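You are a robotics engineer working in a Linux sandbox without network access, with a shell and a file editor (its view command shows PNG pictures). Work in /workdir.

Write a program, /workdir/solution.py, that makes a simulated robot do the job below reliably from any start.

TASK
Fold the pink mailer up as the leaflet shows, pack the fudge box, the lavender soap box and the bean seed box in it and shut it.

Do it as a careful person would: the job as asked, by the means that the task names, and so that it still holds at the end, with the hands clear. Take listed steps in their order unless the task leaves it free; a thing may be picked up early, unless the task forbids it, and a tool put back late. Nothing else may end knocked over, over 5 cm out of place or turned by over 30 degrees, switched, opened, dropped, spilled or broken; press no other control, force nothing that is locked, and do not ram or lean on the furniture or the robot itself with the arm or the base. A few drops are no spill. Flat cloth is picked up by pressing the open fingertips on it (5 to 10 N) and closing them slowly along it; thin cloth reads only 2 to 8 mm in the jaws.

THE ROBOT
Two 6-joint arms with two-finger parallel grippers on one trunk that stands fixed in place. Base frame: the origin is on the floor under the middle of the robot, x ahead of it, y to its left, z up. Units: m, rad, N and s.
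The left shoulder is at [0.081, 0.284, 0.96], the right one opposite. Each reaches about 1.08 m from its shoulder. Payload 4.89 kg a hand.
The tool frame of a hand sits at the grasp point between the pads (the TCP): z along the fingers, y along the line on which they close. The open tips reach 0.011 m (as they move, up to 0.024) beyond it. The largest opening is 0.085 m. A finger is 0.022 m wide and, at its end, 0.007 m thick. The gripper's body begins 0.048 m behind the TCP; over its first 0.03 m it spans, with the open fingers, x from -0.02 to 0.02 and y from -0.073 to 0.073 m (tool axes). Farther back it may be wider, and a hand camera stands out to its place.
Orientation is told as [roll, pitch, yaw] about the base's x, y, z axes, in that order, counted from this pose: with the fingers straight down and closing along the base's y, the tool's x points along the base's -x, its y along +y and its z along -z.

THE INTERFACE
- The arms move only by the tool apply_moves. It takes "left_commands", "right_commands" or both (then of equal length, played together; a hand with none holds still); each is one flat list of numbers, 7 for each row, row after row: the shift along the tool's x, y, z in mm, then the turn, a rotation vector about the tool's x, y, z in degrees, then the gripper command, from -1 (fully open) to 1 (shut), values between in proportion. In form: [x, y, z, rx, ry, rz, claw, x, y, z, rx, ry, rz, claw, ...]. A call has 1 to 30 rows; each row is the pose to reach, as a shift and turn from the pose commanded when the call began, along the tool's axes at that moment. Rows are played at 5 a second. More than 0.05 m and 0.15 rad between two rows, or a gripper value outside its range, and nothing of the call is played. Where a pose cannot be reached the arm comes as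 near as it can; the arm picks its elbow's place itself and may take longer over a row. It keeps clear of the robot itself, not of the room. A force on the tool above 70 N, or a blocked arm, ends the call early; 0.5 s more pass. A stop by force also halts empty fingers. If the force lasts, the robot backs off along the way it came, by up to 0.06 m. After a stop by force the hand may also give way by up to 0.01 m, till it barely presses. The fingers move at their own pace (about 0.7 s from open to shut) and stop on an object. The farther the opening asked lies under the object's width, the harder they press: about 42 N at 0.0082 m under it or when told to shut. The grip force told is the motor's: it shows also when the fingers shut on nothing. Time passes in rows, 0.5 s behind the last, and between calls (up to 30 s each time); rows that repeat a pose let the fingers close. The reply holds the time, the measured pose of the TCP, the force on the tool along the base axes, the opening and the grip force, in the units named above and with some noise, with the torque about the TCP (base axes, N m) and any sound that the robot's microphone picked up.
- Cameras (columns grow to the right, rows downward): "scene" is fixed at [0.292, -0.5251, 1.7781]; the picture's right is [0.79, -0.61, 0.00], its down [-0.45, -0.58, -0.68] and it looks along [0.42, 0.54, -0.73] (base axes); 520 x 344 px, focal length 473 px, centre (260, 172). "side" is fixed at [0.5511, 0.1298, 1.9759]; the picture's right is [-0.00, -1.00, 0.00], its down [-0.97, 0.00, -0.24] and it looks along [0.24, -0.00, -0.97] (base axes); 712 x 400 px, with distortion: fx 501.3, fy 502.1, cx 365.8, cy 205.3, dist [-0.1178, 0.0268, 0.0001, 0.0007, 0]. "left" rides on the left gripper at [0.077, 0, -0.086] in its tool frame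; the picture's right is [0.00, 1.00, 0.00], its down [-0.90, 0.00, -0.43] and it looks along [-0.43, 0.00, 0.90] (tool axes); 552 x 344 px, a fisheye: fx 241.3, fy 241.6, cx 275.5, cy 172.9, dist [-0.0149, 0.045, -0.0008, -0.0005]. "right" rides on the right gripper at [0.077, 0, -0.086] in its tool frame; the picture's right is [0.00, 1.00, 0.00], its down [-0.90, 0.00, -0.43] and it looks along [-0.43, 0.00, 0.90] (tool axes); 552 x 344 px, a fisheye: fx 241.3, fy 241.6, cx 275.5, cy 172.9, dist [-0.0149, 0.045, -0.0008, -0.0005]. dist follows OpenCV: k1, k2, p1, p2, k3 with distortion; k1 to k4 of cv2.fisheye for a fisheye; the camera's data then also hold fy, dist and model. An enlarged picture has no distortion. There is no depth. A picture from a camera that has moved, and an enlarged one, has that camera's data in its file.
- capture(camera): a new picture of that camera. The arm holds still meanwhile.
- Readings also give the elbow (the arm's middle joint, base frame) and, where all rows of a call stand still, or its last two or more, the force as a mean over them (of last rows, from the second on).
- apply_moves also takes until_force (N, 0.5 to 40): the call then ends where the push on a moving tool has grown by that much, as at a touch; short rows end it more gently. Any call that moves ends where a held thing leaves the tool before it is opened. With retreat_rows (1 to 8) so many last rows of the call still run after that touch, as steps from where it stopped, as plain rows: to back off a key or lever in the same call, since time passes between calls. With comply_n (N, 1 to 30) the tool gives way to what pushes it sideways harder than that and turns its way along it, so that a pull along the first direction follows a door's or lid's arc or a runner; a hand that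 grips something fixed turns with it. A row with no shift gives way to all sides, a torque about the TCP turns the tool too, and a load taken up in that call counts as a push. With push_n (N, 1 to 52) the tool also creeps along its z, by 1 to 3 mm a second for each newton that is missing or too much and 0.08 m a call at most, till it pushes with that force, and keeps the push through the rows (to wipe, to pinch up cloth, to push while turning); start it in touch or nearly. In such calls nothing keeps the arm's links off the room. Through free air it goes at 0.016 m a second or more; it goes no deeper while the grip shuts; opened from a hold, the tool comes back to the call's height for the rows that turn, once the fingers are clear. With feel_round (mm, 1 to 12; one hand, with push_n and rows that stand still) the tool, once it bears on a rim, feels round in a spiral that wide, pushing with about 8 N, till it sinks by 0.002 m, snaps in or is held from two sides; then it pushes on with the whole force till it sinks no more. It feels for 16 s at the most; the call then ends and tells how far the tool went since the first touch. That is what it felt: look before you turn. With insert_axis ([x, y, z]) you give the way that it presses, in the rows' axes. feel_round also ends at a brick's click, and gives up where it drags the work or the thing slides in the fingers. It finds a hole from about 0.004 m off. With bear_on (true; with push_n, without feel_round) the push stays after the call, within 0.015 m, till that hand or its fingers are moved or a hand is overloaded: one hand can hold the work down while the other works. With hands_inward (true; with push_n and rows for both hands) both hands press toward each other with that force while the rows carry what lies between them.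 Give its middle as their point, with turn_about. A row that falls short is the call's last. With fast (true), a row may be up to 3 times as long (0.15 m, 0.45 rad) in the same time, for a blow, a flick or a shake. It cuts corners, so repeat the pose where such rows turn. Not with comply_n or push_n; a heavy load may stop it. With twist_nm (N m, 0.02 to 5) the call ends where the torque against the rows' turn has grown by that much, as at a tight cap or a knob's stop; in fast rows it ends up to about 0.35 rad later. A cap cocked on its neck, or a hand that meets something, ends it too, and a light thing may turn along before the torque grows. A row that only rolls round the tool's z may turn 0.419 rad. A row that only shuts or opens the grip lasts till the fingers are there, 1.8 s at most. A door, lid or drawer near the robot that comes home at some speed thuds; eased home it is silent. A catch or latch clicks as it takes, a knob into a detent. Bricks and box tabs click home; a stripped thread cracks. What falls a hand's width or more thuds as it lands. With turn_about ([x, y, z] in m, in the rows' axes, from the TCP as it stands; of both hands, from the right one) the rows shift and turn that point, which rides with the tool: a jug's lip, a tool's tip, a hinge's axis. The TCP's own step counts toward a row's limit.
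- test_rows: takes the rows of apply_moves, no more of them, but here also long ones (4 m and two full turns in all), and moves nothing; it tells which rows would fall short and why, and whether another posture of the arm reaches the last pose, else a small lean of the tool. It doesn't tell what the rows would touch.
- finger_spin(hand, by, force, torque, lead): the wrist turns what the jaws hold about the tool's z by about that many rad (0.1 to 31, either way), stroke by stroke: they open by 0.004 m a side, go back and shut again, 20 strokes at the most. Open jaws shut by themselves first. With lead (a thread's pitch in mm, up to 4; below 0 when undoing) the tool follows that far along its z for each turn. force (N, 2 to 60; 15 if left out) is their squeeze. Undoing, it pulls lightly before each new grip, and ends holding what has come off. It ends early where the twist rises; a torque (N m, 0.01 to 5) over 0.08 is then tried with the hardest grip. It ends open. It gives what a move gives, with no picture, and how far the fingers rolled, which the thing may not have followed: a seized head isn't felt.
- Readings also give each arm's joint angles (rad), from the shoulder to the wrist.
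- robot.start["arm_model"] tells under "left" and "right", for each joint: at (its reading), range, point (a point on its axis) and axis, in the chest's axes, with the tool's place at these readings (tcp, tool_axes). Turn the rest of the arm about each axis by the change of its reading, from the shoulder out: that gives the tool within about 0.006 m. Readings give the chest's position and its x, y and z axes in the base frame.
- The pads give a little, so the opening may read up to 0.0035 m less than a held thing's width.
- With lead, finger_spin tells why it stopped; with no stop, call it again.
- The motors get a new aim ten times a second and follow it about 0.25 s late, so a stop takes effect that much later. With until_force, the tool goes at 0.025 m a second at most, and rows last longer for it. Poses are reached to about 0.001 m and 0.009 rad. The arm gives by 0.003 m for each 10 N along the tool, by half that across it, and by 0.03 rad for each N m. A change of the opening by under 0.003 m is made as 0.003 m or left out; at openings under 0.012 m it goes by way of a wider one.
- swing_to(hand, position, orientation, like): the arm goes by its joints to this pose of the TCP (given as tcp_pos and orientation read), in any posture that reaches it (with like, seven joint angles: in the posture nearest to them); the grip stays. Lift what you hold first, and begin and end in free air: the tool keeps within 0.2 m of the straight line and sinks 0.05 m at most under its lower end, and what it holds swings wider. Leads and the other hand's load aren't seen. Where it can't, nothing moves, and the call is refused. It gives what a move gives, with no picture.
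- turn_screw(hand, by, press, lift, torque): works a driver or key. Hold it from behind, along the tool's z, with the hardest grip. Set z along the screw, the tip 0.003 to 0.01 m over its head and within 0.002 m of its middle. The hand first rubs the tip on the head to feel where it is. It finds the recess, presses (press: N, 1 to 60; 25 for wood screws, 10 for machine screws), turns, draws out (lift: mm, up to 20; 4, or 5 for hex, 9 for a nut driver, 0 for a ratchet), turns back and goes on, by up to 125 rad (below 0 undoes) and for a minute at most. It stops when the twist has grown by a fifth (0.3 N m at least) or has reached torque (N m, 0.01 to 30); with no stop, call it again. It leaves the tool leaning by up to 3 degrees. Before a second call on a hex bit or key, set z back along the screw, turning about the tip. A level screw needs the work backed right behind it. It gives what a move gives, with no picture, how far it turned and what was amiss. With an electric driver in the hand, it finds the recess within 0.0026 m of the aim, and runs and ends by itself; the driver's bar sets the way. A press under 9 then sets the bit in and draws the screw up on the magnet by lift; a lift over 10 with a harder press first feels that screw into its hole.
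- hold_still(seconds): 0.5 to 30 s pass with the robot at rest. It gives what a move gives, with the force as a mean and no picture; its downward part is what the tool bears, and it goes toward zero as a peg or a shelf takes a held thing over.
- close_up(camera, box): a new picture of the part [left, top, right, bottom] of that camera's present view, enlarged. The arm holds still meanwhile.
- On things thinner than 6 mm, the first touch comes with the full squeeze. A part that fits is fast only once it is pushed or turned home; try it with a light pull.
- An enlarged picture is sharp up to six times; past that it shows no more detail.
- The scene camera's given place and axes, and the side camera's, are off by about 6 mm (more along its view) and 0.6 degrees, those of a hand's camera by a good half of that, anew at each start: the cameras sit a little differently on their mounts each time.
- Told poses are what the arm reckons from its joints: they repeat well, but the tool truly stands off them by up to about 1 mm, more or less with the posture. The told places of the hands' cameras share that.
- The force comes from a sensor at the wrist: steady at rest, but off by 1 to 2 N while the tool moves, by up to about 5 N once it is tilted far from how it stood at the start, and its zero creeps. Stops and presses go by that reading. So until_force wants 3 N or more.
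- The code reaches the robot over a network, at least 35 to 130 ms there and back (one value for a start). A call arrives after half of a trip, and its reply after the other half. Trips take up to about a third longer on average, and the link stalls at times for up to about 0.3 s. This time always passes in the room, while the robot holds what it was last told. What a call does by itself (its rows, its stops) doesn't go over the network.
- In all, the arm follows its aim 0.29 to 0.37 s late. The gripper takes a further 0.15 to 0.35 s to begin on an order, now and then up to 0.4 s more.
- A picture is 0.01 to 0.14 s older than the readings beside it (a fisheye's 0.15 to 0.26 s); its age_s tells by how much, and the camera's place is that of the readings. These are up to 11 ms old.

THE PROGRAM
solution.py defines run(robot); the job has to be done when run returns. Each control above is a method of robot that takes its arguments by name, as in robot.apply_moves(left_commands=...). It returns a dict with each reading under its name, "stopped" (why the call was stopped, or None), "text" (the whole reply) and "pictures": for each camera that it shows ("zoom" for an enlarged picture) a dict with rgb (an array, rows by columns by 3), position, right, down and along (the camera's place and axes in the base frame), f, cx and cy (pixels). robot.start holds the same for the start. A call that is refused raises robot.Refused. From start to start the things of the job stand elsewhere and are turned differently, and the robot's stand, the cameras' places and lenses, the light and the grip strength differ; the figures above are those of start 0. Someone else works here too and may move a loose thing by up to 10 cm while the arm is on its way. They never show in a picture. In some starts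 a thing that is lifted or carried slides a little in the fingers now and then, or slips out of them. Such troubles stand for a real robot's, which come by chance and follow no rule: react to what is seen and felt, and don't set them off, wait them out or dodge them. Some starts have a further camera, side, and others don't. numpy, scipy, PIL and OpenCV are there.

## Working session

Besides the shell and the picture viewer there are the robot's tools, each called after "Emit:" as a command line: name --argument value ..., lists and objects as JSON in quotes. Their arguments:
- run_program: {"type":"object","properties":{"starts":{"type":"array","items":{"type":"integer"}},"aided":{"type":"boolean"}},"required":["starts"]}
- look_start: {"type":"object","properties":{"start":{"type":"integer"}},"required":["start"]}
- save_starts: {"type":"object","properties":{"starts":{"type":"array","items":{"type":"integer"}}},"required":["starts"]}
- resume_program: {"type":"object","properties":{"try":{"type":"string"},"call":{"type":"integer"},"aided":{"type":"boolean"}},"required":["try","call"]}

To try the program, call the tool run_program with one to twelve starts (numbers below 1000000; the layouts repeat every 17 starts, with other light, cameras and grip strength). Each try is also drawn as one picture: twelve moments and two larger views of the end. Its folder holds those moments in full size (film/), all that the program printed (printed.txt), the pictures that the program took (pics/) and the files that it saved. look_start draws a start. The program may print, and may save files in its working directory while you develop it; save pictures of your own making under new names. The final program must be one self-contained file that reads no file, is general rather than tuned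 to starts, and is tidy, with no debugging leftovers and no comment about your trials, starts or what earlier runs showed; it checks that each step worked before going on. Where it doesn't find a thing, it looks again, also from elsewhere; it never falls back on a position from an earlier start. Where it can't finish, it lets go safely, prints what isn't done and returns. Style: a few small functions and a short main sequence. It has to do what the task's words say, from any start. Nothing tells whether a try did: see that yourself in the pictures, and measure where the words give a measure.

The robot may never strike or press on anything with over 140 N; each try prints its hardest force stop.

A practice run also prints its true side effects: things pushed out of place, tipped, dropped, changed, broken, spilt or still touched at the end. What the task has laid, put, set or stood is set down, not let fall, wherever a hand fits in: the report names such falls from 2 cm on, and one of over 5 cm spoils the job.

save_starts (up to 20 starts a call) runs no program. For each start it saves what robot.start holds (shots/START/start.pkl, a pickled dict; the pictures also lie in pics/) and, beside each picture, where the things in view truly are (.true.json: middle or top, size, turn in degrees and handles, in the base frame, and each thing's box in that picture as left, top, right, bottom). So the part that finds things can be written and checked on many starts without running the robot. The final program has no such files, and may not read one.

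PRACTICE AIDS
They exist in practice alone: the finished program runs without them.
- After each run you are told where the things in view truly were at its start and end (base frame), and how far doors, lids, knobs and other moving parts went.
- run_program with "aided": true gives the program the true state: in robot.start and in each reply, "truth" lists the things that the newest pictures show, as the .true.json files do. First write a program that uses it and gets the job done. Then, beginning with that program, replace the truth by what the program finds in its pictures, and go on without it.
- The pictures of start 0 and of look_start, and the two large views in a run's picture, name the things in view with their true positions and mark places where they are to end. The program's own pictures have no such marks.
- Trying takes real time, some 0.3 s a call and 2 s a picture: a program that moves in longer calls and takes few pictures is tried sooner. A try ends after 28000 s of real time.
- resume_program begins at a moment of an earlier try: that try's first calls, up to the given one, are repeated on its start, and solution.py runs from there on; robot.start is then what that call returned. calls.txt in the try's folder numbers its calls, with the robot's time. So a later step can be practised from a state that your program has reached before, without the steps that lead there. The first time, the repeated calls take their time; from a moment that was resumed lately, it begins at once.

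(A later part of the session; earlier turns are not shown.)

```bash
cd /workdir; sed -n 420,760p solution.py
```

```text
    raise Unfinished("the mailer is not to be seen")


def sticks_out(rig, view, point):
    """Whether card is seen at a point of the mailer (u counts toward the camera's side) and not a little further out."""
    points = point + np.array([[(u * np.sign(point[0]), v, 0) for v in (-3, 0, 3)] for u in (0, 40)])
    near, far = view.read(MAROON, view.pixels(placed(rig.box, points * [view.side, 1, 1])))[0]
    return np.max(near - far) > 24


def find_item(rig, item):
    """Takes a close look at a small box where it was last seen, or wherever it is now; gives the hand that looked."""
    for place in chain([rig.items[item.name]], sightings(rig, item.shape, HALF_TURN)):
        side = 1 if place[0] > rig.box[0] else -1
        for _ in range(2):
            rig.rise([side], 110)
            views = look(rig, {side: gaze(ITEM_HEIGHT * Z, lean(22, -V, -V), 230)}, (*place[:2], 0))
            found = spot(rig, views, item.shape, HALF_TURN, (place[:2] - 130, place[:2] + 130))
            if found is None:
                break
            if np.linalg.norm(found[:2] - place[:2]) < 45:
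                rig.items[item.name] = found
                return side
            place = found
    raise Unfinished(f"the {item.name} is not to be seen")


# ---------------------------------------------------------------- the table and the small boxes

SHOULDER = np.array([420, 60])          # the right arm's upright axis
REACH = 905                             # how far from it the wrist may go
SIDE_SPOTS = np.array([(u, v) for u in range(280, 461, 20) for v in range(690, 931, 20)])

Grip = namedtuple("Grip", "side frame tilt width")      # the jaws close along the frame's U


def in_reach(side, point):
    return np.linalg.norm(point[:2] - SHOULDER * [side, 1]) < REACH


def room(spots, points):
    return cdist(np.atleast_2d(spots)[:, :2], np.array(points)[:, :2]).min(axis=1)


def rims(rig, but=None):
    """Points on the outlines of the small boxes."""
    return np.vstack([placed(rig.items[item.name], item.shape.points) for item in ITEMS if item is not but])


def feel(rig, side, start, end, frame=ORIGIN):
    """Feels along a line with the shut fingers; gives where their tip met something, or None."""
    start = np.array(start, float)
    rig.go(side, [Pose(start + 70 * Z, UPRIGHT), Pose(start, UPRIGHT)], frame=frame)
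    missed = rig.go(side, [Pose(end, UPRIGHT)], frame=frame, step=4, until_force=4)
    tip = rig.pose(side, frame, measured=True).tip
    rig.go(side, [Pose(start, UPRIGHT), Pose(start + 110 * Z, UPRIGHT)], frame=frame)
    return None if missed else tip


def feel_table(rig):
    """Measures the height of the table top and the place of its front edge, away from all things."""
    things = np.vstack([placed(rig.box, BLANK.points), rig.box, rims(rig)])
    tops = []
    for side in HAND:
        spots = SIDE_SPOTS * [side, 1]
        u, v = spots[np.argmax(room(spots, things) - 0.2 * spots[:, 1])]
        tops.append(feel(rig, side, (u, v, 30), (u, v, -40)))
    u = max(range(-440, -200, 40), key=lambda u: room((u, 560), things))
    edge = feel(rig, -1, (u, 500, -12), (u, 690, -12))
    require(all(tip is not None for tip in (*tops, edge)), "the table was not felt")
    rig.floor[2] += np.mean(tops, axis=0)[2] + 0.3
    rig.edge = edge[1] + 11


def choose_grip(rig, side, item):
    """The grip on a small box that has room for the fingers and leans least; across its width if that will do."""
    place = rig.items[item.name]
    bearing = np.degrees(np.arctan2(side * SHOULDER[0] - place[0], place[1] - SHOULDER[1]))
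    grips = []
    for quarter, width in enumerate((item.width, item.length)):
        frame = (*place[:2], bearing + wrap(place[2] + 90 * quarter - bearing, 180))
        cramped = room(placed(frame, np.outer([-1, 1], U) * (width / 2 + 12)), rims(rig, item)).min() < 13
        grips += [((cramped, tilt + quarter), Grip(side, frame, tilt, width)) for tilt in range(0, 40, 4)
                  if in_reach(side, placed(frame, -260 * sincos(tilt)[0] * V))]
    require(grips, f"the {item.name} is out of reach")
    return min(grips)[1]


def holding(grip, place, height, gap):
    """The pose, in the table's frame, of a grip on a small box whose bottom is at a height."""
    axes = yaw(place[2]) @ lean(grip.tilt, -V, -V)
    return Pose(placed(place, (height + 6 + 8 * sincos(grip.tilt)[0]) * Z), axes, grip.width + gap)


def carry(rig, grip, route):
    """Takes a small box through the (place, height) pairs of a route and sets it down at the last.
    Tells whether it got there in the fingers."""
    def go(place, height, gap, rows=1, **options):
        return rig.go(grip.side, [holding(grip, place, height, gap)] * rows, frame=ORIGIN, **options)

    def held():
        return abs(rig.opening(grip.side) - grip.width + 1.5) < 4.5

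    go(grip.frame, 70, 11)
    go(grip.frame, 22, 11)
    done = go(grip.frame, 0, 11, step=6, until_force=7) and go(grip.frame, 0, -10, rows=5) and held()
    if done:
        way = [holding(grip, *stop, -10) for stop in [(grip.frame, route[0][1]), *route[:-1]]]
        done = rig.go(grip.side, way, frame=ORIGIN, step=25, turn=6, carrying=True) and held()
        if done:
            go(*route[-1], -10, step=6, until_force=6, carrying=True)
            done = held()
        rig.go(grip.side, [rig.pose(grip.side)._replace(gap=grip.width + 6)] * 4, frame=ORIGIN)
    rig.rise([grip.side], 110)
    return done


def make_room(rig, item, swept):
    """Moves a small box aside if it lies near the swept points or cannot be taken upright across its width.
    Gives the grip that takes it from where it then lies."""
    for _ in range(8):
        grip = choose_grip(rig, find_item(rig, item), item)
        if grip.tilt == 0 and grip.width == item.width and room(grip.frame, swept) > 100:
            return grip
        spots = np.array([spot for spot in SIDE_SPOTS * [grip.side, 1] if in_reach(grip.side, spot + [0, 30])])
        free = np.minimum(room(spots, swept) - 115, room(spots, rims(rig, item)) - 70)
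        goal = (*spots[np.argmax(10 * np.minimum(free, 0) - room(spots, [grip.frame]))], grip.frame[2])
        if carry(rig, grip, [(goal, 30), (goal, 0)]):
            rig.items[item.name] = np.array(goal)
    raise Unfinished(f"the {item.name} could not be moved out of the way")


# ---------------------------------------------------------------- bringing the blank to the table's edge

def notch(side, u, v, *normals):
    """A corner cut into the blank's outline: its point and the ways that its two edges face."""
    return np.array([side * u, v, 0]), np.array([unit([side * a, b, 0]) for a, b in normals])


FRONT_NOTCH, BACK_NOTCH, WING_NOTCH, TUCK_NOTCH = [
    {s: notch(s, *corner) for s in HAND} for corner in
    [(143.7, -55, (1, 0), (0, -1)), (143.7, 55, (1, 0), (0, 1)), (105.1, 121, (0.5, 0.87), (0.77, -0.64)), (86.8, 213.3, (1, 0), (0.33, 0.94))]]
CAGES = [(FRONT_NOTCH[s], far[-s]) for far in (BACK_NOTCH, TUCK_NOTCH) for s in HAND] + [(WING_NOTCH[1], WING_NOTCH[-1])]
MIDDLE = -15        # u of the place where the mailer is folded
OVER_EDGE = 28      # how far behind the table's edge the middle of its base then lies
SET_BACK = 50       # how much further back it is packed
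DEPTH = 385         # how far behind the edge the blank may be swung, short of the leaflet


def fingers_in(notches, place, play):
    """Where two upright fingers stand in two notches of the blank, by side."""
    tips = []
    for corner, normals in notches:
        normals = placed((0, 0, place[2]), normals)[:, :2]
        tips.append(placed(place, corner) + [*np.linalg.solve(normals, abs(normals) @ [6.5, 11] + play), -2.8])
    return dict(zip((-1, 1), sorted(tips, key=lambda tip: tip[0])))


def swing_route(rig):
    """Places that take the blank to the middle of the table and turn it square."""
    def station(turn):
        outline = placed((0, 0, turn), BLANK.points)
        return np.array([MIDDLE + 50 * sincos(turn)[0], rig.edge + DEPTH - outline[:, 1].max(), turn])

    first = station(rig.box[2])
    corner = [rig.box[0], first[1], first[2]]
    turns = np.linspace(first[2], 0, int(abs(first[2]) / 3) + 2)
    return [*np.linspace(rig.box, corner, 5), *np.linspace(corner, first, 5)[1:-1], *map(station, turns)]


def cage_range(rig, notches, route):
    """How many places of a route two fingers in a pair of notches can take the blank through: they have to
    stay apart and in reach, and must not run up against the table's edge."""
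    stands = [fingers_in(notches, place, 4) for place in route]
    for count, (last, tips) in enumerate(zip(stands[:1] + stands, stands)):
        if tips[1][0] - tips[-1][0] < 150 or any(
                not in_reach(s, tips[s] - 10 * V) or last[s][1] < rig.edge - 4 < tips[s][1] for s in HAND):
            return count
    return len(route)


def slide(rig, notches, route, play):
    """Sets two fingers down in notches of the blank and takes it along a route between them."""
    def move(places, play, height=0, **options):
        return rig.move({s: [Pose(fingers_in(notches, place, play)[s] + height * Z, UPRIGHT) for place in places] for s in HAND},
                        ORIGIN, **options)

    move(route[:1], 5, 110)
    move(route[:1], 5, 24)
    if move(route[:1], 5, 4, step=6, until_force=6):
        move(route[:1], 5, step=3)
        move([route[0], *route], play, step=10)
        move(route[-1:], 5)
    rig.rise(HAND, 110)


def bring_to_edge(rig):
    """Turns the blank square and pushes it until its front hangs over the table's edge."""
    goal = np.array([MIDDLE, rig.edge + OVER_EDGE, 0])
    for _ in range(12):
        off = rig.box - goal
        if abs(off[0]) < 30 and abs(off[1]) < 3 and abs(off[2]) < 1:
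            return
        if abs(off[0]) < 25 and 0 < off[1] < 120 and abs(off[2]) < 6:
            notches, route, play = (BACK_NOTCH[1], BACK_NOTCH[-1]), [rig.box, goal + off[0] * U], [2, 0]
        else:
            route, play = swing_route(rig), 2.5
            notches = max(CAGES, key=lambda notches: cage_range(rig, notches, route))
            route = route[:cage_range(rig, notches, route)]
            require(route, "the mailer is out of reach")
        slide(rig, notches, route, np.array(play))
        rig.box = route[-1]
        find_mailer(rig, BLANK)
    raise Unfinished("the mailer could not be brought to the table's edge")


# ---------------------------------------------------------------- folding the tray

FINGERS = np.array([(x * a, y * b, -z) for z in np.arange(0, 70, 1.5) for a in HAND for b in HAND for x, y in
                    ([(11, 6.5), (8, np.interp(z, [0, 5.7], [6.5, 13.5]))] if z < 39 else
                     [(19.5, 13.5), (13.5, np.interp(z, [39, 47, 88], [13.5, 29, 63]))])])     # the shut fingers, from their tip
STOOPED = lean(12, -V, -V)


def swing(start, toward, angle):
    """The direction of a panel that has turned by an angle, and the direction in which it goes on turning."""
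    s, c = sincos(angle)
    return c * start + s * toward, c * toward - s * start


def against(axes, point, along, push, margin, length):
    """The pose in which a length of the shut fingers lies against a panel at a point, a margin short of its end."""
    fingers = FINGERS[FINGERS[:, 2] > -length] @ axes.T
    return Pose(point - push * (CARD + (fingers[fingers @ along < margin] @ push).max()), axes)


def squared(axes):
    """The same direction of the fingers, rolled so that the pads' width lies across U."""
    x = np.cross(U, axes[:, 2])
    return tool_axes(axes[:, 2], x * np.sign(x @ axes[:, 0]))


def stand_by(rig, *sides):
    """Lifts the hands off the mailer and takes them aside."""
    rig.rise(sides, 115)
    rig.move({s: [Pose([s * 230, -30, 170], UPRIGHT)] for s in sides})


def hold_down(rig, side, u, v, gap, axes=STOOPED):
    rig.go(side, [Pose([u, v - 15, 110], axes, gap), Pose([u, v, 12], axes, gap)])
    rig.go(side, [Pose([u, v, -10], axes, gap)], step=6)


def measure(rig, thing):
    """Measures the mailer's place and takes the hands aside again; gives the views."""
    views = find_mailer(rig, thing)
    stand_by(rig, *HAND)
    return views


def make_sure(rig, step, thing, points, panels):
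    """Does a step, and again if card is still seen at points that its panels should have left."""
    for _ in range(3):
        step(rig)
        if not any(sticks_out(rig, view, point) for view in measure(rig, thing) for point in points):
            return
    raise Unfinished(f"the {panels} would not stay folded")


def fold(rig, side, stroke, dwell, back, step=8):
    """Bends a panel too far, holds it till the crease takes and lets it spring back."""
    rig.go(side, stroke, step=step)
    rig.wait(dwell)
    rig.go(side, back, step=20)


def raise_back_wall(rig):
    """Tips the blank over the table's edge to get a finger under the lid, then folds the back wall far over."""
    low, flat = lean(60, -V, -Z), lean(50, U, Z)
    behind = squared(lean(45, 1.2 * V + U, Z)) @ yaw(135)

    def hold(v, z):
        return Pose([0, v, z] - 11 * low[:, 0], low, FULL_GAP)

    def under_lid(angle):
        along, push = swing(V, Z, angle)
        return Pose([62, 54, CARD] + 195 * along - push * (CARD + 11 * along[2] + max(25 * push[2], -8 * push[2])), flat)

    def on_wall(angle):
        along, push = swing(V, Z, angle)
        return against(behind, [15, 54, CARD] + np.interp(angle, [100, 152], [58, 50]) * along, along, push, 0, 20)

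    rig.move({-1: [hold(-100, 120), hold(-100, 12)], 1: [Pose([150, 250, z], flat) for z in (120, 12)]})
    rig.go(-1, [hold(-100, -12)], step=5)
    rig.go(1, [Pose([62, 250, 12], flat)], step=25)
    rig.go(-1, [hold(-100, 10), hold(-60, 25), hold(-12, 25)], step=12)
    rig.go(-1, [hold(-12, -11)], step=6)
    fold(rig, 1, map(under_lid, range(15, 136, 10)), 3, map(under_lid, [*range(125, 70, -10), 60]), step=18)
    rig.go(1, [Pose([170, 170, 150], flat), Pose([170, 120, 60], behind), Pose([40, 115, 45], behind), on_wall(55)])
    fold(rig, 1, map(on_wall, (70, 85, 100, 115, 130, 135, 140, 146, 152)), 12, map(on_wall, (135, 120, 105, 90, 70)))
    rig.move({-1: [hold(-12, 15), hold(-60, 120)], 1: [Pose([180, 105, 60], behind)]})
    stand_by(rig, *HAND)


def raise_front_wall(rig):
    axes = squared(lean(50, U - V, -Z))

    def on_wall(angle):
        along, push = swing(-V, Z, angle)
        return against(axes, [25, -54, CARD] + 53 * along, along, push, 9.3, 60)

    rig.go(1, [Pose(tip, axes) for tip in ([90, -135, 60], [40, -130, 10], [30, -128, -22])])
    hold_down(rig, -1, 0, 28, FULL_GAP)
    fold(rig, 1, map(on_wall, (-8, 10, 30, 50, 70, 90, 110, 130, 135, 140, 146, 152)), 12,
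         [*map(on_wall, (130, 110, 90, 70)), Pose([150, -130, 90], axes)])
    stand_by(rig, *HAND)


def fold_ear_pair(rig, side):
    """Folds in the ears of the back wall and the front wall on one side."""
    def on_ear(end, angle, radius):
        up, inward = swing(end * V, Z, 85)
        along, push = swing(side * U, inward, angle)
        axes = lean(52, side * U - V * np.interp(angle, [60, 150], [0, 0.5]) * (end > 0), -V)
        s, c = np.abs(sincos(angle))
        return Pose([94.8 * side, 54 * end, CARD] + 13 * up + radius * along - push * (CARD + 11 * c + 5 * s), axes)

    hold_down(rig, -side, -28 * side, 5, 70)
    outside = lean(52, side * U, -V)
    for end in (1, -1):
        rig.go(side, [Pose([168 * side, 88 * end, 80], outside), on_ear(end, -30, 42)])
        fold(rig, side, [on_ear(end, a, max(38, 41 - a / 23)) for a in (*range(0, 141, 20), 155)], 3,
             [on_ear(end, a, r) for a, r in ((135, 39), (115, 40), (95, 41), (65, 42))], step=10)
        rig.go(side, [Pose([170 * side, 0, 80], outside)])
    stand_by(rig, *HAND)


def straighten_walls(rig):
    """Pushes the back and front walls upright again after the ears have been folded."""
    def go(*tips, step=40):
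        rig.go(1, [Pose(tip, lean(35, U, -V)) for tip in tips], step=step)
```

```bash
cd /workdir; sed -n 760,1090p solution.py
```

```text
        rig.go(1, [Pose(tip, lean(35, U, -V)) for tip in tips], step=step)

    hold_down(rig, -1, -28, 5, 70)
    go([190, 60, 150], [190, 130, 205], [60, 130, 205], [60, 90, 205])
    go([60, 36, 205], step=15)
    go([60, 90, 205], [190, 100, 205], [190, -90, 100], [80, -90, 48])
    go([80, -61, 48], step=8)
    go([80, -80, 48], [150, -95, 80], step=20)
    stand_by(rig, *HAND)


def fold_ears(rig):
    fold_ear_pair(rig, -1)
    fold_ear_pair(rig, 1)
    straighten_walls(rig)


def raise_side(rig, side):
    """Lifts a side flap where it hangs over the table's edge, then stands it up from outside."""
    hinge, front = np.array([98.3 * side, 0, CARD]), lean(50, -V, -Z)
    clear = rig.edge - placed(rig.box, [203 * side, 0, 0])[1] - 9

    def under(angle):
        along, push = swing(side * U, Z, angle)
        return against(front, hinge + clear * V + 105 * along, -V, push, 51 + clear, 70)

    def beside(angle, tilt):
        along, push = swing(side * U, Z, angle)
        return against(lean(tilt, side * U + V / 4, -V), hinge + 112 * along, along, push, 17.5, 39)

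    rig.go(side, [*[Pose([203 * side, v, z], front) for v, z in ((-100, 90), (-75, -5), (-65, -30))], under(-4)])
    fold(rig, side, map(under, (0, 10, 25, 40, 55, 70, 85)), 0.5,
         [*map(under, (65, 45, 25)), Pose([240 * side, -90, 60], front)], step=12)
    rig.go(side, [Pose([255 * side, 0, 60], UPRIGHT), beside(28, 50)._replace(tip=[245 * side, 0, 45]), beside(28, 50)])
    rig.go(side, [beside(*pair) for pair in ((45, 47), (55, 42), (65, 33), (78, 18), (90, 0))], step=15)


def roll_side(rig, side):
    """Rolls the inner wall over the ears, pinches both walls and pulls down till the tabs click. Keeps hold."""
    def rolling(angle, gap):
        along, push = swing(Z, -side * U, angle)
        point = [98.3 * side, 0, 64.3] + 7 * swing(Z, -side * U, angle / 2)[0] + 45 * along - CARD * push
        finger = np.interp(angle, [25, 35, 90, 100], [13.5, 6.5, 6.5, 0])
        return Pose(point + side * (gap / 2 + finger) * U - np.interp(angle, [25, 35], [6, 0]) * Z, UPRIGHT, gap)

    def astride(z, gap):
        return Pose([side * min(100.3 - gap / 2, 94.8), 0, z], UPRIGHT, gap)

    rig.go(side, [rolling(*pair) for pair in ((10, 0), (25, 0), (40, 0), (55, 25), (70, 50), (85, 60))], step=8)
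    rig.go(side, [rolling(*pair) for pair in ((100, 56), (115, 49), (130, 42))], step=5)
    rig.heard = ""
    for _ in range(3):
        rig.go(side, [astride(*pair) for pair in ((28, 38), (18, 35), (9, 31))], step=4)
        rig.go(side, [astride(*pair) for pair in ((9, 26), (9, 22), (10, 18), (11, 14), (12, 10), (12, 6), (12, 6), (12, 6))])
        for z in (4, -1, -6, -10):
            if rig.heard.count("click") < 2:
                rig.go(side, [astride(z, 6)], step=2.5)
        height = rig.pose(side, rig.box, measured=True).tip[2]
        rig.go(side, [astride(height - 2, 6)], step=4)
        if rig.heard.count("click") >= 2:
            return
        rig.go(side, [astride(max(height, 4), gap) for gap in (6, 14, 22, 31, 31)])
    raise Unfinished(f"the {HAND[side]} tabs did not lock")


def set_back(rig):
    """Takes the tray by its side walls from the edge onto the table."""
    held = {s: rig.pose(s, rig.box) for s in HAND}
    shifts = (6 * Z, 6 * Z + SET_BACK * V, 2 * Z + SET_BACK * V)
    rig.move({s: [held[s]._replace(tip=held[s].tip + shift) for shift in shifts] for s in HAND}, step=12)
    rig.move({s: [rig.pose(s, rig.box)._replace(gap=21)] * 3 for s in HAND})
    rig.box = np.r_[placed(rig.box, SET_BACK * V)[:2], rig.box[2]]
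    stand_by(rig, *HAND)


def fold_tray(rig):
    make_sure(rig, raise_back_wall, FLAPS, [(115, 175, 0)], "back wall")
    make_sure(rig, raise_front_wall, FLAPS, [(125, -85, 0)], "front wall")
    make_sure(rig, fold_ears, FLAPS, [(128, 60, 27), (128, -63, 35)], "ears")
    hold_down(rig, -1, -100, -8, 70, UPRIGHT)
    raise_side(rig, 1)
    roll_side(rig, 1)
    stand_by(rig, -1)
    raise_side(rig, -1)
    roll_side(rig, -1)
    set_back(rig)


# ---------------------------------------------------------------- the lid

LID_HINGE = np.array([0, 56.3, 64.4])
LID_LENGTH = 104.5


def on_lid(angle, u, radius=LID_LENGTH):
    """A point of the lid when it is swung forward from upright by an angle."""
    return LID_HINGE + u * U + radius * swing(Z, -V, angle)[0]


def fold_wing(rig, side):
    """Rolls a wing of the upright lid forward with one finger and pinches it flat against the lid."""
    axes = lean(55, side * U, -Z)
    finger = FINGERS[FINGERS[:, 2] > -25] @ axes.T
    finger = np.vstack([finger[finger[:, 1] < 0], np.outer([11, -11], axes[:, 0])])

    def rolling(angle, gap):
        along, push = swing(side * U, -V, angle)
        return Pose([86.8 * side, 57.8 + gap / 2, 102] + 32 * along - push * (CARD + (finger @ push).max()), axes, gap)

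    hold_down(rig, -side, -12 * side, -8, 62)
    rig.go(side, [Pose([210 * side, 0, 150], axes), Pose([210 * side, 100, 130], axes), rolling(-25, 0)])
    rig.go(side, [rolling(*pair) for pair in ((0, 0), (25, 10), (50, 30), (75, 50), (100, 60))], step=10)
    pinch = [Pose([62 * side, 55.8, 102], axes, gap) for gap in [14] + [8] * 28]
    fold(rig, side, [rolling(120, 55), rolling(140, 40), rolling(155, 25), *pinch, rolling(155, 25)], 0.5,
         [rolling(135, 45), rolling(110, 60), rolling(80, 60), Pose([200 * side, 41, 162], axes, 60)], step=6)
    rig.go(-side, [Pose([-12 * side, -8, 12], STOOPED, 62), Pose([-12 * side, -25, 115], STOOPED, 62)])
    stand_by(rig, *HAND)


def fold_wings(rig):
    fold_wing(rig, -1)
    fold_wing(rig, 1)


def hold_rim(rig, side):
    """Holds the tray down by a side wall, clear of the lid."""
    axes = lean(28, side * U, side * U)
    rig.go(side, [Pose([140 * side, -8, 120], axes, 55), Pose([100 * side, -8, 75], axes, 55)])
    rig.go(side, [Pose([97.5 * side, -8, 54], axes, 55)], step=5)


def free_rim(rig, side):
    rig.go(side, [Pose([u * side, -8, z], lean(28, side * U, side * U), 55) for u, z in ((101, 75), (170, 130))], step=20)
    stand_by(rig, *HAND)


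def fold_tuck(rig):
    """Pinches the tuck from above and turns it forward while the lid leans back."""
    def holding_tuck(angle, tilt, gap=0, radius=26):
        axes = lean(tilt, -V, U)
        return Pose(on_lid(angle, 25) - radius * axes[:, 2], axes, gap)

    hold_rim(rig, -1)
    rig.go(1, [Pose([200, 0, 280], UPRIGHT, 60), holding_tuck(-2, 0, 60, 110), holding_tuck(-2, 0, 60, 30), holding_tuck(-2, 0, 30)])
    rig.go(1, [holding_tuck(-2, 0)] * 5)
    rig.go(1, [holding_tuck(-2 - 50 * k, 58 * k) for k in np.linspace(0.1, 1, 10)], step=10, turn=5)
    rig.wait(5)
    require(rig.opening(1) > 1.2, "the tuck did not fold")
    rig.go(1, [holding_tuck(-52 + 27 * k, 58 - 22 * k) for k in np.linspace(0.2, 1, 5)], step=10, turn=5)
    rig.go(1, [holding_tuck(-25, 36, 40)] * 3 + [holding_tuck(-25, 36, 40, 90)])
    free_rim(rig, -1)


def fold_lid_flaps(rig):
    measure(rig, TRAY)
    make_sure(rig, fold_wings, TRAY, [(122, 58, 122)], "wings")
    fold_tuck(rig)


def bring_lid_forward(rig):
    """Pushes the lid over from behind, so that it stays leaning over the tray."""
    axes = lean(20, U, -V)

    def behind(angle):
        return against(axes, on_lid(angle, 15, 90), *swing(Z, -V, angle), 14.5, 30)

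    rig.go(1, [Pose([180, 60, 200], axes), Pose([150, 145, 150], axes), behind(-42)])
    fold(rig, 1, map(behind, range(-35, 71, 15)), 2, [*map(behind, (55, 40, 25)), Pose([15, 40, 190], axes)], step=14)


def close_lid(rig):
    """With one finger on the lid and one on the tuck, bends the tuck under, steers it in and pushes the lid down."""
    def lid_point(angle):
        return on_lid(angle, 15, LID_LENGTH - 45) - CARD * swing(Z, -V, angle)[1]

    def astride(angle, bend, away=0):
        along, push = swing(Z, -V, angle + bend)
        ends = np.array([lid_point(angle), on_lid(angle, 15) + 36 * along - CARD * push])
        axes = tool_axes(np.cross(ends[0] - ends[1], U), U)
        return Pose(ends.mean(axis=0) - away * axes[:, 2], axes, np.linalg.norm(ends[0] - ends[1]))

    def pushing(angle, tilt, gap):
        return Pose(lid_point(angle) - gap / 2 * swing(V, Z, tilt)[0], lean(tilt, -V, U), gap)

    rig.go(1, [astride(36, 62, 35), astride(36, 62)], step=20)
    rig.go(1, [astride(*pair) for pair in ((42, 75), (47, 98), (50, 119))], step=5, turn=5)
    rig.go(1, [astride(angle, 119) for angle in (55, 60, 64)], step=4)
    rig.go(1, [pushing(*triple) for triple in ((69, 22, 48), (73, 14, 51), (77, 7, 57), (82, 0, 68), (88, -3, 78))], step=3, turn=4)
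    rig.go(1, [pushing(92, -3, 78)], step=2)
    rig.go(1, [Pose([15, -30, 95], UPRIGHT, 78), Pose([15, -34, 90], UPRIGHT), Pose([15, -34, 75], UPRIGHT)])
    rig.go(1, [Pose([15, -34, 62], UPRIGHT)], step=3)
    rig.wait(6)
    rig.rise([1], 150)


def lower_lid(rig):
    hold_rim(rig, -1)
    bring_lid_forward(rig)
    close_lid(rig)
    free_rim(rig, -1)


def shut(rig):
    make_sure(rig, lower_lid, TRAY, [(70, 60, 140), (-70, 5, 150), (-80, -40, 104), (62, -77, 35)], "lid and its tuck")


# ---------------------------------------------------------------- packing

def in_mailer(rig, u, v):
    """The place on the table of a small box that lies lengthwise at a point of the mailer's frame."""
    return np.r_[placed(rig.box, [u, v, 0])[:2], rig.box[2]]


def fetch(rig, item, slot):
    """Carries a small box low over the table, over the side wall and down into a slot; tells whether it got there."""
    grip = make_room(rig, item, placed(rig.box, TRAY.points))
    stand_by(rig, -grip.side)
    route = [(230 * grip.side, -20, 30), (190 * grip.side, -20, 80), (slot[0], -20, 80), (*slot, 80), (*slot, 2 * CARD)]
    return carry(rig, grip, [(in_mailer(rig, u, v), height) for u, v, height in route])


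def by_tray(rig, item):
    """The u and v, in the mailer's frame, of a small box that is in the tray or close beside it; else None."""
    views = measure(rig, TRAY)
    middle = patch(views, item.shape.colour, (rig.box[:2] - (250, 80), rig.box[:2] + (250, 80)), ITEM_HEIGHT)
    if middle is None:
        return None
    point = (middle - rig.box[:2]) @ yaw(rig.box[2])[:2, :2]
    rig.items[item.name] = in_mailer(rig, *point)
    return point if abs(point[0]) < 195 else None


def draw(rig, point, slot):
    """Presses the fingertips on a small box that has fallen and draws it clear of the wall, or on to its slot."""
    side, outside, by_wall = 1 if point[0] > 0 else -1, abs(point[0]) > 95, abs(point[0]) > 44
    goal = (230 * side, 0) if outside else (34 * side, slot[1]) if by_wall else slot
    axes = lean(16 * by_wall, side * U if outside else -side * U, -V)
    start = np.array([side * (max(abs(point[0]), 118) if outside else min(abs(point[0]), 71)), np.clip(point[1], -28, 0), 0])
    hold_rim(rig, -side)
    rig.go(side, [Pose(start + z * Z, axes) for z in (115, 70)])
    if not rig.go(side, [Pose(start + 12 * Z, axes)], step=5, until_force=4):
        tip = rig.pose(side, rig.box, measured=True).tip - 3 * Z
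        rig.go(side, [Pose(tip, axes), Pose(tip + np.r_[goal - point, 0], axes)], step=6)
    rig.rise([side], 115)
    free_rim(rig, -side)


def reseat(rig, item, slot):
    """Takes up a small box that has fallen into the tray and sets it down square in its slot."""
    views = look(rig, {1: gaze(np.array([0, -10, 0]), lean(4, -V, -V), 340)}, rig.box)
    goal = in_mailer(rig, *slot)
    raised = item.shape._replace(points=item.shape.points + 2 * CARD * Z)
    place = spot(rig, views, raised, goal[2] + np.arange(-30, 31, 10), (goal[:2] - 20, goal[:2] + 20))
    if place is not None:
        carry(rig, Grip(1, place, 0, item.width), [(goal, 10), (goal, 2 * CARD)])


def pack(rig, item, u):
    """Sets a small box down in the tray, lengthwise from front to back; takes it up again if it falls on the way."""
    slot, point, set_down = np.array([u, -3]), None, False
    for _ in range(12):
        if point is None:
            set_down = fetch(rig, item, slot)
        elif np.any(abs(point - slot) > (10, 14)):
            draw(rig, point, slot)
        elif not set_down:
            reseat(rig, item, slot)
            set_down = True
        else:
            return
        point = by_tray(rig, item)
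    require(point is not None and abs(point[0]) < 80, f"the {item.name} could not be packed")


def spread(rig):
    """Opens the fingers between two packed boxes to make room for the third."""
    rig.go(1, [Pose([0, -20, 115], UPRIGHT), Pose([0, -3, 30], UPRIGHT)])
    if rig.go(1, [Pose([0, -3, 7], UPRIGHT)], step=5, until_force=6):
        rig.go(1, [Pose([0, -3, 7], UPRIGHT, gap) for gap in (*range(2, 47, 4), 46, 46, 46, 40, 40)])
    stand_by(rig, 1)


def pack_all(rig):
    measure(rig, TRAY)
    pack(rig, ITEMS[0], -34)
    pack(rig, ITEMS[1], 34)
    spread(rig)
    pack(rig, ITEMS[2], 0)
    stand_by(rig, 1)


def clear_table(rig):
    """Moves the small boxes out of the way of the blank and the hands."""
    places = swing_route(rig) + [(MIDDLE, rig.edge + OVER_EDGE + v, 0) for v in (0, SET_BACK)]
    swept = np.vstack([placed(place, BLANK.points[::3]) for place in places])
    for item in ITEMS:
        if room(rig.items[item.name], swept) < 105:
            make_room(rig, item, swept)


STEPS = [("finding the things", find_everything), ("feeling the table", feel_table), ("making room", clear_table),
         ("bringing the mailer to the edge", bring_to_edge), ("folding the tray", fold_tray),
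         ("folding the lid's flaps", fold_lid_flaps), ("packing", pack_all), ("shutting the lid", shut)]


def let_go(rig):
    """Sets down whatever a hand still carries, opens the fingers a little and lifts the hands clear."""
    for side in HAND:
        with suppress(Unfinished, rig.robot.Refused):
            (u, v, _), axes, gap = rig.pose(side)
            if rig.opening(side) > gap + 6 > 20 and np.linalg.norm(rig.force(side)) < 8:
                rig.go(side, [Pose([u, v, 5], axes, gap)], frame=ORIGIN, step=6, until_force=6)
            rig.go(side, [rig.pose(side)._replace(gap=min(rig.opening(side) + 8, FULL_GAP))] * 4, frame=ORIGIN)
    for side in HAND:
        with suppress(Unfinished, rig.robot.Refused):
            rig.rise([side], 260)


def run(robot):
    rig = Rig(robot)
    for number, (_, step) in enumerate(STEPS):
        try:
            step(rig)
        except (Unfinished, robot.Refused) as trouble:
            let_go(rig)
            print(f"Stopped: {trouble}. Not done: {', '.join(name for name, _ in STEPS[number:])}.")
            return
```

```bash
cd /workdir; ls runs | tail -5; ls runs/045* | head -30; awk '{ if (length($0) > 130) print length($0)": "NR }' solution.py
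```

```text
045_start71
045_start77
045_start80
045_start88
045_start92
runs/045_start36:
calls.txt
film
film.png
log.txt
pics
printed.txt
solution.py

runs/045_start42:
calls.txt
film
film.png
log.txt
pics
printed.txt
solution.py

runs/045_start43:
calls.txt
film
film.png
log.txt
pics
printed.txt
solution.py

runs/045_start47:
calls.txt
film
146: 344
134: 350
140: 355
144: 561
133: 903
132: 947
```

```bash
cd /workdir; cat dev/dbg.py; cat dev/mk; cat dev/sm; cat dev/res
```

```text
# ======== development only
import sys, time, json
np.set_printoptions(precision=1, suppress=True, linewidth=250)
LOG = open("log.txt", "w"); TRUE = {}; COUNT = [0]; T0 = time.time(); QUIET = [False]
def log(*a): LOG.write(" ".join(map(str, a)) + "\n"); LOG.flush()
def true_place(name):
    t = TRUE[name]; return np.array([-t["centre"][1] * 1000, t["centre"][0] * 1000, wrap(t["yaw"] + (90 if name == "pink mailer" else 0))])
def learn(r):
    for t in r.get("truth", []): TRUE[t["name"]] = t
def where():
    f = sys._getframe(2); names = []
    while f:
        n = f.f_code.co_name
        if n == "run": break
        if n not in ("call", "play", "move", "go", "wait", "<listcomp>", "<dictcomp>", "<genexpr>", "<lambda>", "wrapped"): names.append(f"{n}:{f.f_lineno}" if not names else n)
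        f = f.f_back
    return "<".join(names[:2])
class Counted:
    def __init__(s, robot): s._r = robot; s.start = robot.start; s.Refused = robot.Refused; learn(robot.start)
    def __getattr__(s, n):
        def f(**k):
            r = getattr(s._r, n)(**k); COUNT[0] += 1; learn(r)
            if n == "capture": log(f"#{COUNT[0]} pic {k['camera']} " + json.dumps({m: true_place(m).round(1).tolist() for m in TRUE if m in ("pink mailer", "fudge box", "lavender soap box", "bean seed box")}))
            return r
        return f
_init, _call = Rig.__init__, Rig.call
def init(s, robot): _init(s, Counted(robot))
def call(s, control, **k):
    stop = _call(s, control, **k); r = s.reading; fr = ORIGIN if s.box is None else s.box
    t = f"#{COUNT[0]} {where()} t={r['time']:.0f}"
    for side in (-1, 1):
        if HAND[side] + "_commands" in k or np.linalg.norm(s.force(side)) > 4:
            t += f" | {HAND[side][0]} {s.pose(side, fr, True).tip} F{s.force(side)}" + (f" op{s.opening(side):.1f}" if s.opening(side) > 0.3 else "")
    if stop: t += " STOP " + stop[11:150].replace("the held thing left the tool; the commanded pose is now the measured one","LEFT")
    t += " ".join([""] + re.findall(r"heard:.*", r["text"]))
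    if "pink mailer" in TRUE and s.box is not None:
        t += f" | box{true_place('pink mailer') - s.box} " + " ".join("".join(w[0] for w in x["name"].split()[2:]).upper() + f"={x['now']:.0f}" for x in TRUE.values() if "moves" in x and "mailer" in x["name"] and abs(x["now"]) > 1.5)
    log(t); return stop
Rig.__init__, Rig.call = init, call
_spot = spot
def spot(rig, views, thing, turns, area):
    place = refine(rig, views, thing, search(views, thing, turns, area)); a = agreement(views, thing, place)
    name = ([i.name for i in ITEMS if i.shape.colour is thing.colour] + ["pink mailer"])[0]; e = ""
    if name in TRUE: e = place - true_place(name); e[2] = wrap(e[2], 360 if name == "pink mailer" else 180)
    log(f"   SEE {where()} {name} {place} agree {a:.2f} err {e}")
    return place if a > SEEN else None
def print(*a):
    log("PRINT", *a); __builtins__["print"](*a) if isinstance(__builtins__, dict) else __builtins__.print(*a)
def _mark(name):
    inner = globals()[name]
    def wrapped(rig, *a, **k):
        if rig.box is not None and rig.edge:
            log("STATE", name, COUNT[0], json.dumps(dict(floor=rig.floor.tolist(), edge=float(rig.edge), box=list(map(float, rig.box)), mount=[rig.mount[s].tolist() for s in HAND], items={n: list(map(float, p)) for n, p in rig.items.items()}, aim=[[np.asarray(x).tolist() for x in rig.aim[s]] for s in HAND])))
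        return inner(rig, *a, **k)
    globals()[name] = wrapped
for _n in "make_room slide raise_back_wall raise_front_wall fold_ears fold_ear_pair fold_wings lower_lid draw straighten_walls find_mailer raise_side roll_side set_back fold_wing fold_tuck pack spread hold_rim close_lid".split():
    if _n in globals(): _mark(_n)
def restore(robot, s):
    rig = Rig(robot); rig.floor = np.array(s["floor"]); rig.edge = s["edge"]; rig.box = np.array(s["box"]); rig.mount = dict(zip(HAND, map(np.array, s["mount"]))); rig.items = {n: np.array(p) for n, p in s["items"].items()}
    rig.aim = {side: (np.array(a[0]), np.array(a[1]), a[2]) for side, a in zip(HAND, s["aim"])}
    return rig

PROBES = dict(bw=(115,175,0), fw=(125,-85,0), be=(128,60,27), fe=(128,-63,35), wing=(122,58,122), l0=(70,60,140), l1=(-70,5,150), lid=(-80,-40,104), tuck=(62,-77,35))
_measure = measure
def measure(rig, thing):
    views = _measure(rig, thing); t = ""
    for n, point in PROBES.items():
        points = point + np.array([[(u * np.sign(point[0]), v, 0) for v in (-3, 0, 3)] for u in (0, 40)])
        t += f" {n}=" + "/".join(f"{np.max(-np.diff(v.read(MAROON, v.pixels(placed(rig.box, points * [v.side, 1, 1])))[0], axis=0)):.0f}" for v in views)
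    log("   PROBE", where(), t); return views

DROP = [None]
_rows = Rig.rows
def rows(s, side, way, frame, step, turn):
    out = _rows(s, side, way, frame, step, turn)
    if DROP[0] is not None and step == 25 and turn == 6:
        for k, (tcp, axes, gap) in enumerate(out):
            p = ((tcp - s.floor) @ TO_BASE - [*s.box[:2], 0]) @ yaw(s.box[2])
            if p[2] > 60 and p[0] * side < DROP[0]:
                out[k:] = [(t, a, g + 16) for t, a, g in out[k:]]; log("DROP at", p); DROP[0] = None; break
    return out
Rig.rows = rows
def take_out(rig, item, side):
    place = true_place(item.name); turn = wrap(place[2] - rig.box[2], 180)
    at = lambda *ps: [((*placed(rig.box, p)[:2], rig.box[2]), p[2]) for p in ps]
    stand_by(rig, *HAND); u = (place[0] - rig.box[0])
    carry(rig, Grip(side, (*place[:2], rig.box[2] + turn), 0, item.width), at((u, -15, 80), (side * 270, -10, 80), (side * 270, -10, 0)))
    rig.items[item.name] = np.array(at((side * 270, -10, 0))[0][0])
def drops(rig, item, u, side, spots):
    for d in spots:
        DROP[0] = d; log("PRINT trial", d, COUNT[0]); pack(rig, item, u); take_out(rig, item, side)
#!/bin/bash
cd /workdir/dev; cat "$@" > ../solution.py; python3 -m py_compile ../solution.py
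#!/usr/bin/env python3
"""sm <run number>: one summary line per start"""
import re,glob,sys
for f in sorted(glob.glob(f'/workdir/runs/{sys.argv[1]}_*/log.txt'),key=lambda f:int(f.split('start')[1].split('/')[0])):
    L=open(f).read().split('\n'); calls=[l for l in L if l.startswith('#') and ' t=' in l]
    see=[l for l in L if 'SEE' in l]
    odd=[]
    for l in see[4:]:
        a=float(re.search(r'agree ([\d.]+)',l).group(1)); m=re.search(r'err \[(.*)\]',l)
        e=max(abs(float(x)) for x in m.group(1).split()) if m else 0
        if a<0.72 or e>2.6: odd.append(f"{l.split()[1].split(':')[0][:9]}/{l.split()[2][:4]}:{a:.2f},{e:.0f}")
    n=lambda k:sum(l.startswith('STATE '+k+' ') for l in L)
    print(f.split('/')[3][4:],re.search(r't=\d+',calls[-1]).group(0),'slides',n('slide'),'steps',n('raise_back_wall'),n('raise_front_wall'),n('fold_ears'),n('fold_wings'),n('lower_lid'),'draw',n('draw'),
      'slips',sum('carry' in l and 'LEFT' in l for l in L),' '.join(re.findall(r'\b(?:L|TF)=-?\d+',calls[-1])),' '.join(odd),*[l[:90] for l in L if l.startswith('PRINT')])
#!/usr/bin/env python3
# res <run folder> <call> "<statements>"  -> solution.py that goes on from there
import sys,subprocess
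run,call,body=sys.argv[1:4]
L=[l.split(' ',3) for l in open(f'/workdir/runs/{run}/log.txt') if l.startswith('STATE')]
st=[l for l in L if l[2]==call][0][3].strip()
open('/workdir/dev/_res.py','w').write(f'def run(robot):\n    rig = restore(robot, {st}); COUNT[0] = {call}\n    try:\n'+''.join('        '+x+'\n' for x in body.split('\n'))+'    except Unfinished as e: print("STOPPED", e)\n')
subprocess.run(['/workdir/dev/all','dbg.py','_res.py'])
```

View /workdir/runs/045_start42/film.png

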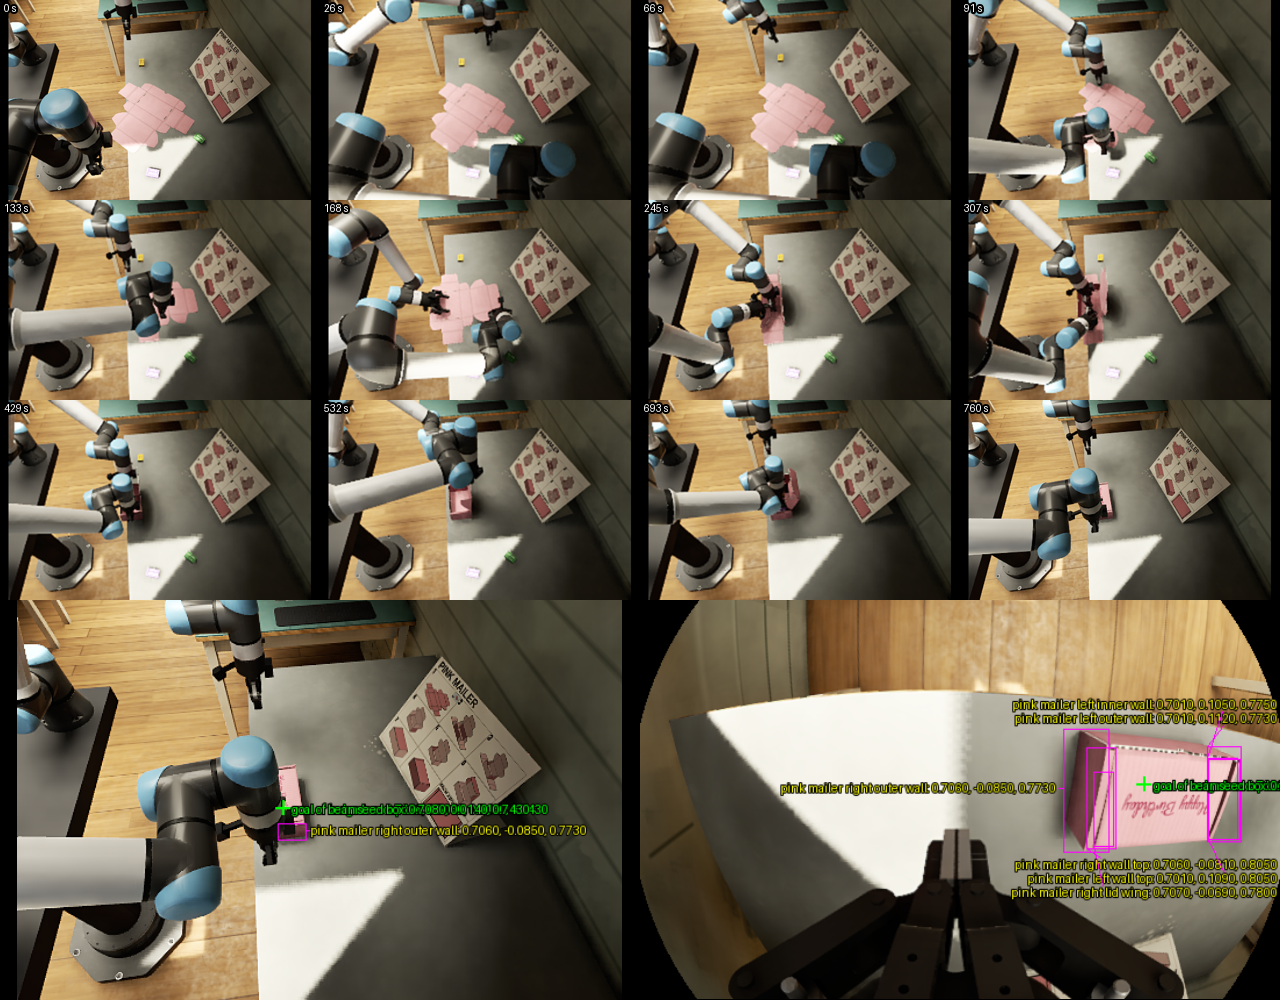

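```bash
cd /workdir; ls pics my | head -80; dev/pk 045 | head -80
```

```text
my:
blank.png
grip.png
leaf.png
m.png
ortho0.png
ov_a.png
ov_b.png
ov_c.png
s.png

pics:
== 045_start36
#265 box [-12. 653.   1.] fud[-482.  119.]-17 lav[336. 232.]-39 bea[353. 132.]4
#278 box [-12. 653.   1.] fud[-35.   1.]0 lav[336. 232.]-39 bea[353. 132.]4
#296 box [-12. 653.   1.] fud[-35.   1.]0 lav[33.  2.]0 bea[353. 132.]4
STATE spread 298 
#306 box [-12. 653.   1.] fud[-55.  -0.]1 lav[51.  2.]-1 bea[353. 132.]4
#319 box [-12. 653.   1.] fud[-55.  -0.]1 lav[51.  2.]-1 bea[-1.  1.]0
#344 box [-10. 657.   3.] fud[-55.   1.]1 lav[51.  1.]-1 bea[-1.  1.]0
== 045_start42
#259 box [-15. 701.   1.] fud[-364.   35.]84 lav[382.  20.]-19 bea[339. 204.]-52
#265 carry:528<fetch t=574 | l [-178.6 -20. 85.6] F[-0.1 -1. -0.1] op24.1 STOP row 21 
#271 box [-15. 701.   1.] fud[-211.  -15.]0 lav[382.  20.]-19 bea[339. 204.]-52
#289 box [-15. 701.   1.] fud[-34.   1.]0 lav[382.  20.]-19 bea[339. 204.]-52
#307 box [-15. 701.   1.] fud[-34.   1.]0 lav[34.  1.]0 bea[339. 204.]-52
STATE spread 309 
#317 box [-15. 701.   1.] fud[-54.  -0.]0 lav[53.  1.]-2 bea[339. 204.]-52
#323 carry:528<fetch t=662 | r [279.9 84.1 35.8] F[0.4 0.3 0.5] op21.6 STOP row 8 
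#329 box [-15. 701.   1.] fud[-54.  -0.]0 lav[53.  1.]-2 bea[305. 136.]-36
#350 box [-15. 701.   1.] fud[-54.  -0.]0 lav[53.  1.]-2 bea[0. 2.]0
#375 box [-14. 704.   1.] fud[-54.  -1.]1 lav[53.  1.]-1 bea[0. 1.]0
== 045_start43
#233 box [-15. 654.   1.] fud[-344.  142.]-78 lav[418. 217.]72 bea[414.  39.]49
#243 box [-15. 654.   1.] fud[-378.   73.]-77 lav[418. 217.]72 bea[414.  39.]49
#264 box [-15. 654.   1.] fud[-35.  -0.]0 lav[418. 217.]72 bea[414.  39.]49
#282 box [-15. 654.   1.] fud[-35.  -0.]0 lav[34. -2.]0 bea[414.  39.]49
STATE spread 284 
#292 box [-15. 654.   1.] fud[-53.  -1.]0 lav[54. -2.]-2 bea[414.  39.]49
#305 box [-15. 654.   1.] fud[-53.  -1.]0 lav[54. -2.]-2 bea[0. 0.]-1
#330 box [-14. 656.   1.] fud[-53.  -1.]1 lav[54. -1.]-1 bea[0. 0.]0
== 045_start47
#245 box [-13. 708.   0.] fud[-391.   28.]42 lav[375.  65.]-22 bea[328. 277.]-18
#258 box [-13. 708.   0.] fud[-35.  -1.]0 lav[375.  65.]-22 bea[328. 277.]-18
#269 carry:528<fetch t=567 | r [255. -5.7 34.9] F[-0.1 -0.7 -0.4] op24.5 STOP row 8 
#275 box [-13. 708.   0.] fud[-35.  -1.]0 lav[323.  37.]-15 bea[328. 277.]-18
#296 box [-13. 708.   0.] fud[-35.  -1.]0 lav[33.  2.]-1 bea[328. 277.]-18
STATE spread 298 
#306 box [-13. 708.   0.] fud[-54.  -1.]1 lav[53.  2.]-2 bea[328. 277.]-18
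#314 box [-13. 708.   0.] fud[-54.  -1.]1 lav[53.  2.]-2 bea[384. 259.]-10
#328 box [-13. 708.   0.] fud[-54.  -1.]1 lav[53.  2.]-2 bea[374. 226.]-12
#341 box [-13. 708.   0.] fud[-54.  -1.]1 lav[53.  2.]-2 bea[-1.  3.]-1
#366 box [-12. 710.   1.] fud[-54.  -1.]1 lav[53.  2.]-2 bea[-1.  3.]-1
== 045_start59
#270 box [-16. 707.   1.] fud[-363.   29.]83 lav[383.  14.]-19 bea[360. 217.]-55
#283 box [-16. 707.   1.] fud[-35.   2.]-1 lav[383.  14.]-19 bea[360. 217.]-55
#301 box [-16. 707.   1.] fud[-35.   2.]-1 lav[33.  2.]-1 bea[360. 217.]-55
STATE spread 303 
#311 box [-16. 707.   1.] fud[-54.   2.]0 lav[53.  2.]-2 bea[360. 217.]-55
#324 box [-16. 707.   1.] fud[-54.   2.]0 lav[53.  2.]-2 bea[-1.  5.]-1
#349 box [-15. 711.   2.] fud[-54.   1.]1 lav[53.  2.]-1 bea[-1.  4.]0
== 045_start63
#231 box [-14. 707.   1.] fud[-245.  243.]43 lav[339. 198.]-31 bea[432.  -4.]-23
#244 box [-14. 707.   1.] fud[-34.   2.]-1 lav[339. 198.]-31 bea[432.  -4.]-23
#262 box [-14. 707.   1.] fud[-34.   2.]-1 lav[33.  0.]-1 bea[432.  -4.]-23
STATE spread 264 
#272 box [-14. 707.   1.] fud[-55.   1.]1 lav[53.  1.]-2 bea[432.  -4.]-23
#285 box [-14. 707.   1.] fud[-55.   1.]1 lav[53.  1.]-2 bea[-1.  2.]-1
#310 box [-13. 710.   2.] fud[-54.   1.]1 lav[53.  1.]-1 bea[0. 2.]-1
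== 045_start66
#261 box [-23. 654.   0.] fud[-413.   94.]-19 lav[345. 218.]-42 bea[363.  36.]63
#274 box [-23. 654.   0.] fud[-35.  -1.]0 lav[345. 218.]-42 bea[363.  36.]63
#292 box [-23. 654.   0.] fud[-35.  -1.]0 lav[34.  1.]0 bea[363.  36.]63
STATE spread 294 
#302 box [-23. 654.   0.] fud[-55.  -1.]1 lav[52.  1.]-1 bea[363.  36.]63
#309 carry:530<fetch t=659 | r [-0.3 -3.9 10. ] F[ 0.1 -0.4 0.6] op31.9 STOP row 13 
#315 box [-23. 654.   0.] fud[-55.  -1.]1 lav[52.  1.]-1 bea[-1. -2.]0
#340 box [-22. 655.   0.] fud[-55.  -1.]1 lav[52.  1.]-1 bea[-2. -2.]0
== 045_start71
#288 box [-12. 706.   1.] fud[-368.   91.]62 lav[356. 217.]84 bea[353. -22.]-85
#301 box [-12. 706.   1.] fud[-34.   2.]1 lav[356. 217.]84 bea[353. -22.]-85
#319 box [-12. 706.   1.] fud[-34.   2.]1 lav[35. -2.]0 bea[353. -22.]-85
STATE spread 321 
#329 box [-13. 706.   1.] fud[-53.   2.]1 lav[54. -2.]-1 bea[354. -22.]-85
#342 box [-13. 706.   1.] fud[-53.   2.]1 lav[54. -2.]-1 bea[-0. -2.]0
#367 box [-11. 709.   2.] fud[-54.   2.]1 lav[53. -2.]-1 bea[-0. -3.]0
== 045_start77
#234 box [-15. 655.   1.] fud[-323.  181.]-78 lav[418. 216.]72 bea[414.  38.]49
#247 box [-15. 655.   1.] fud[-35.   1.]0 lav[418. 216.]72 bea[414.  38.]49
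#262 box [-15. 655.   1.] fud[-35.   1.]0 lav[514. 225.]70 bea[414.  38.]49
#277 carry:530<fetch t=581 | r [35.2 -3.7 9.5] F[-0.3 -0.3 0.2] op34.0 STOP row 13 
#283 box [-15. 655.   1.] fud[-35.   1.]0 lav[35.  1.]0 bea[414.  38.]49
```

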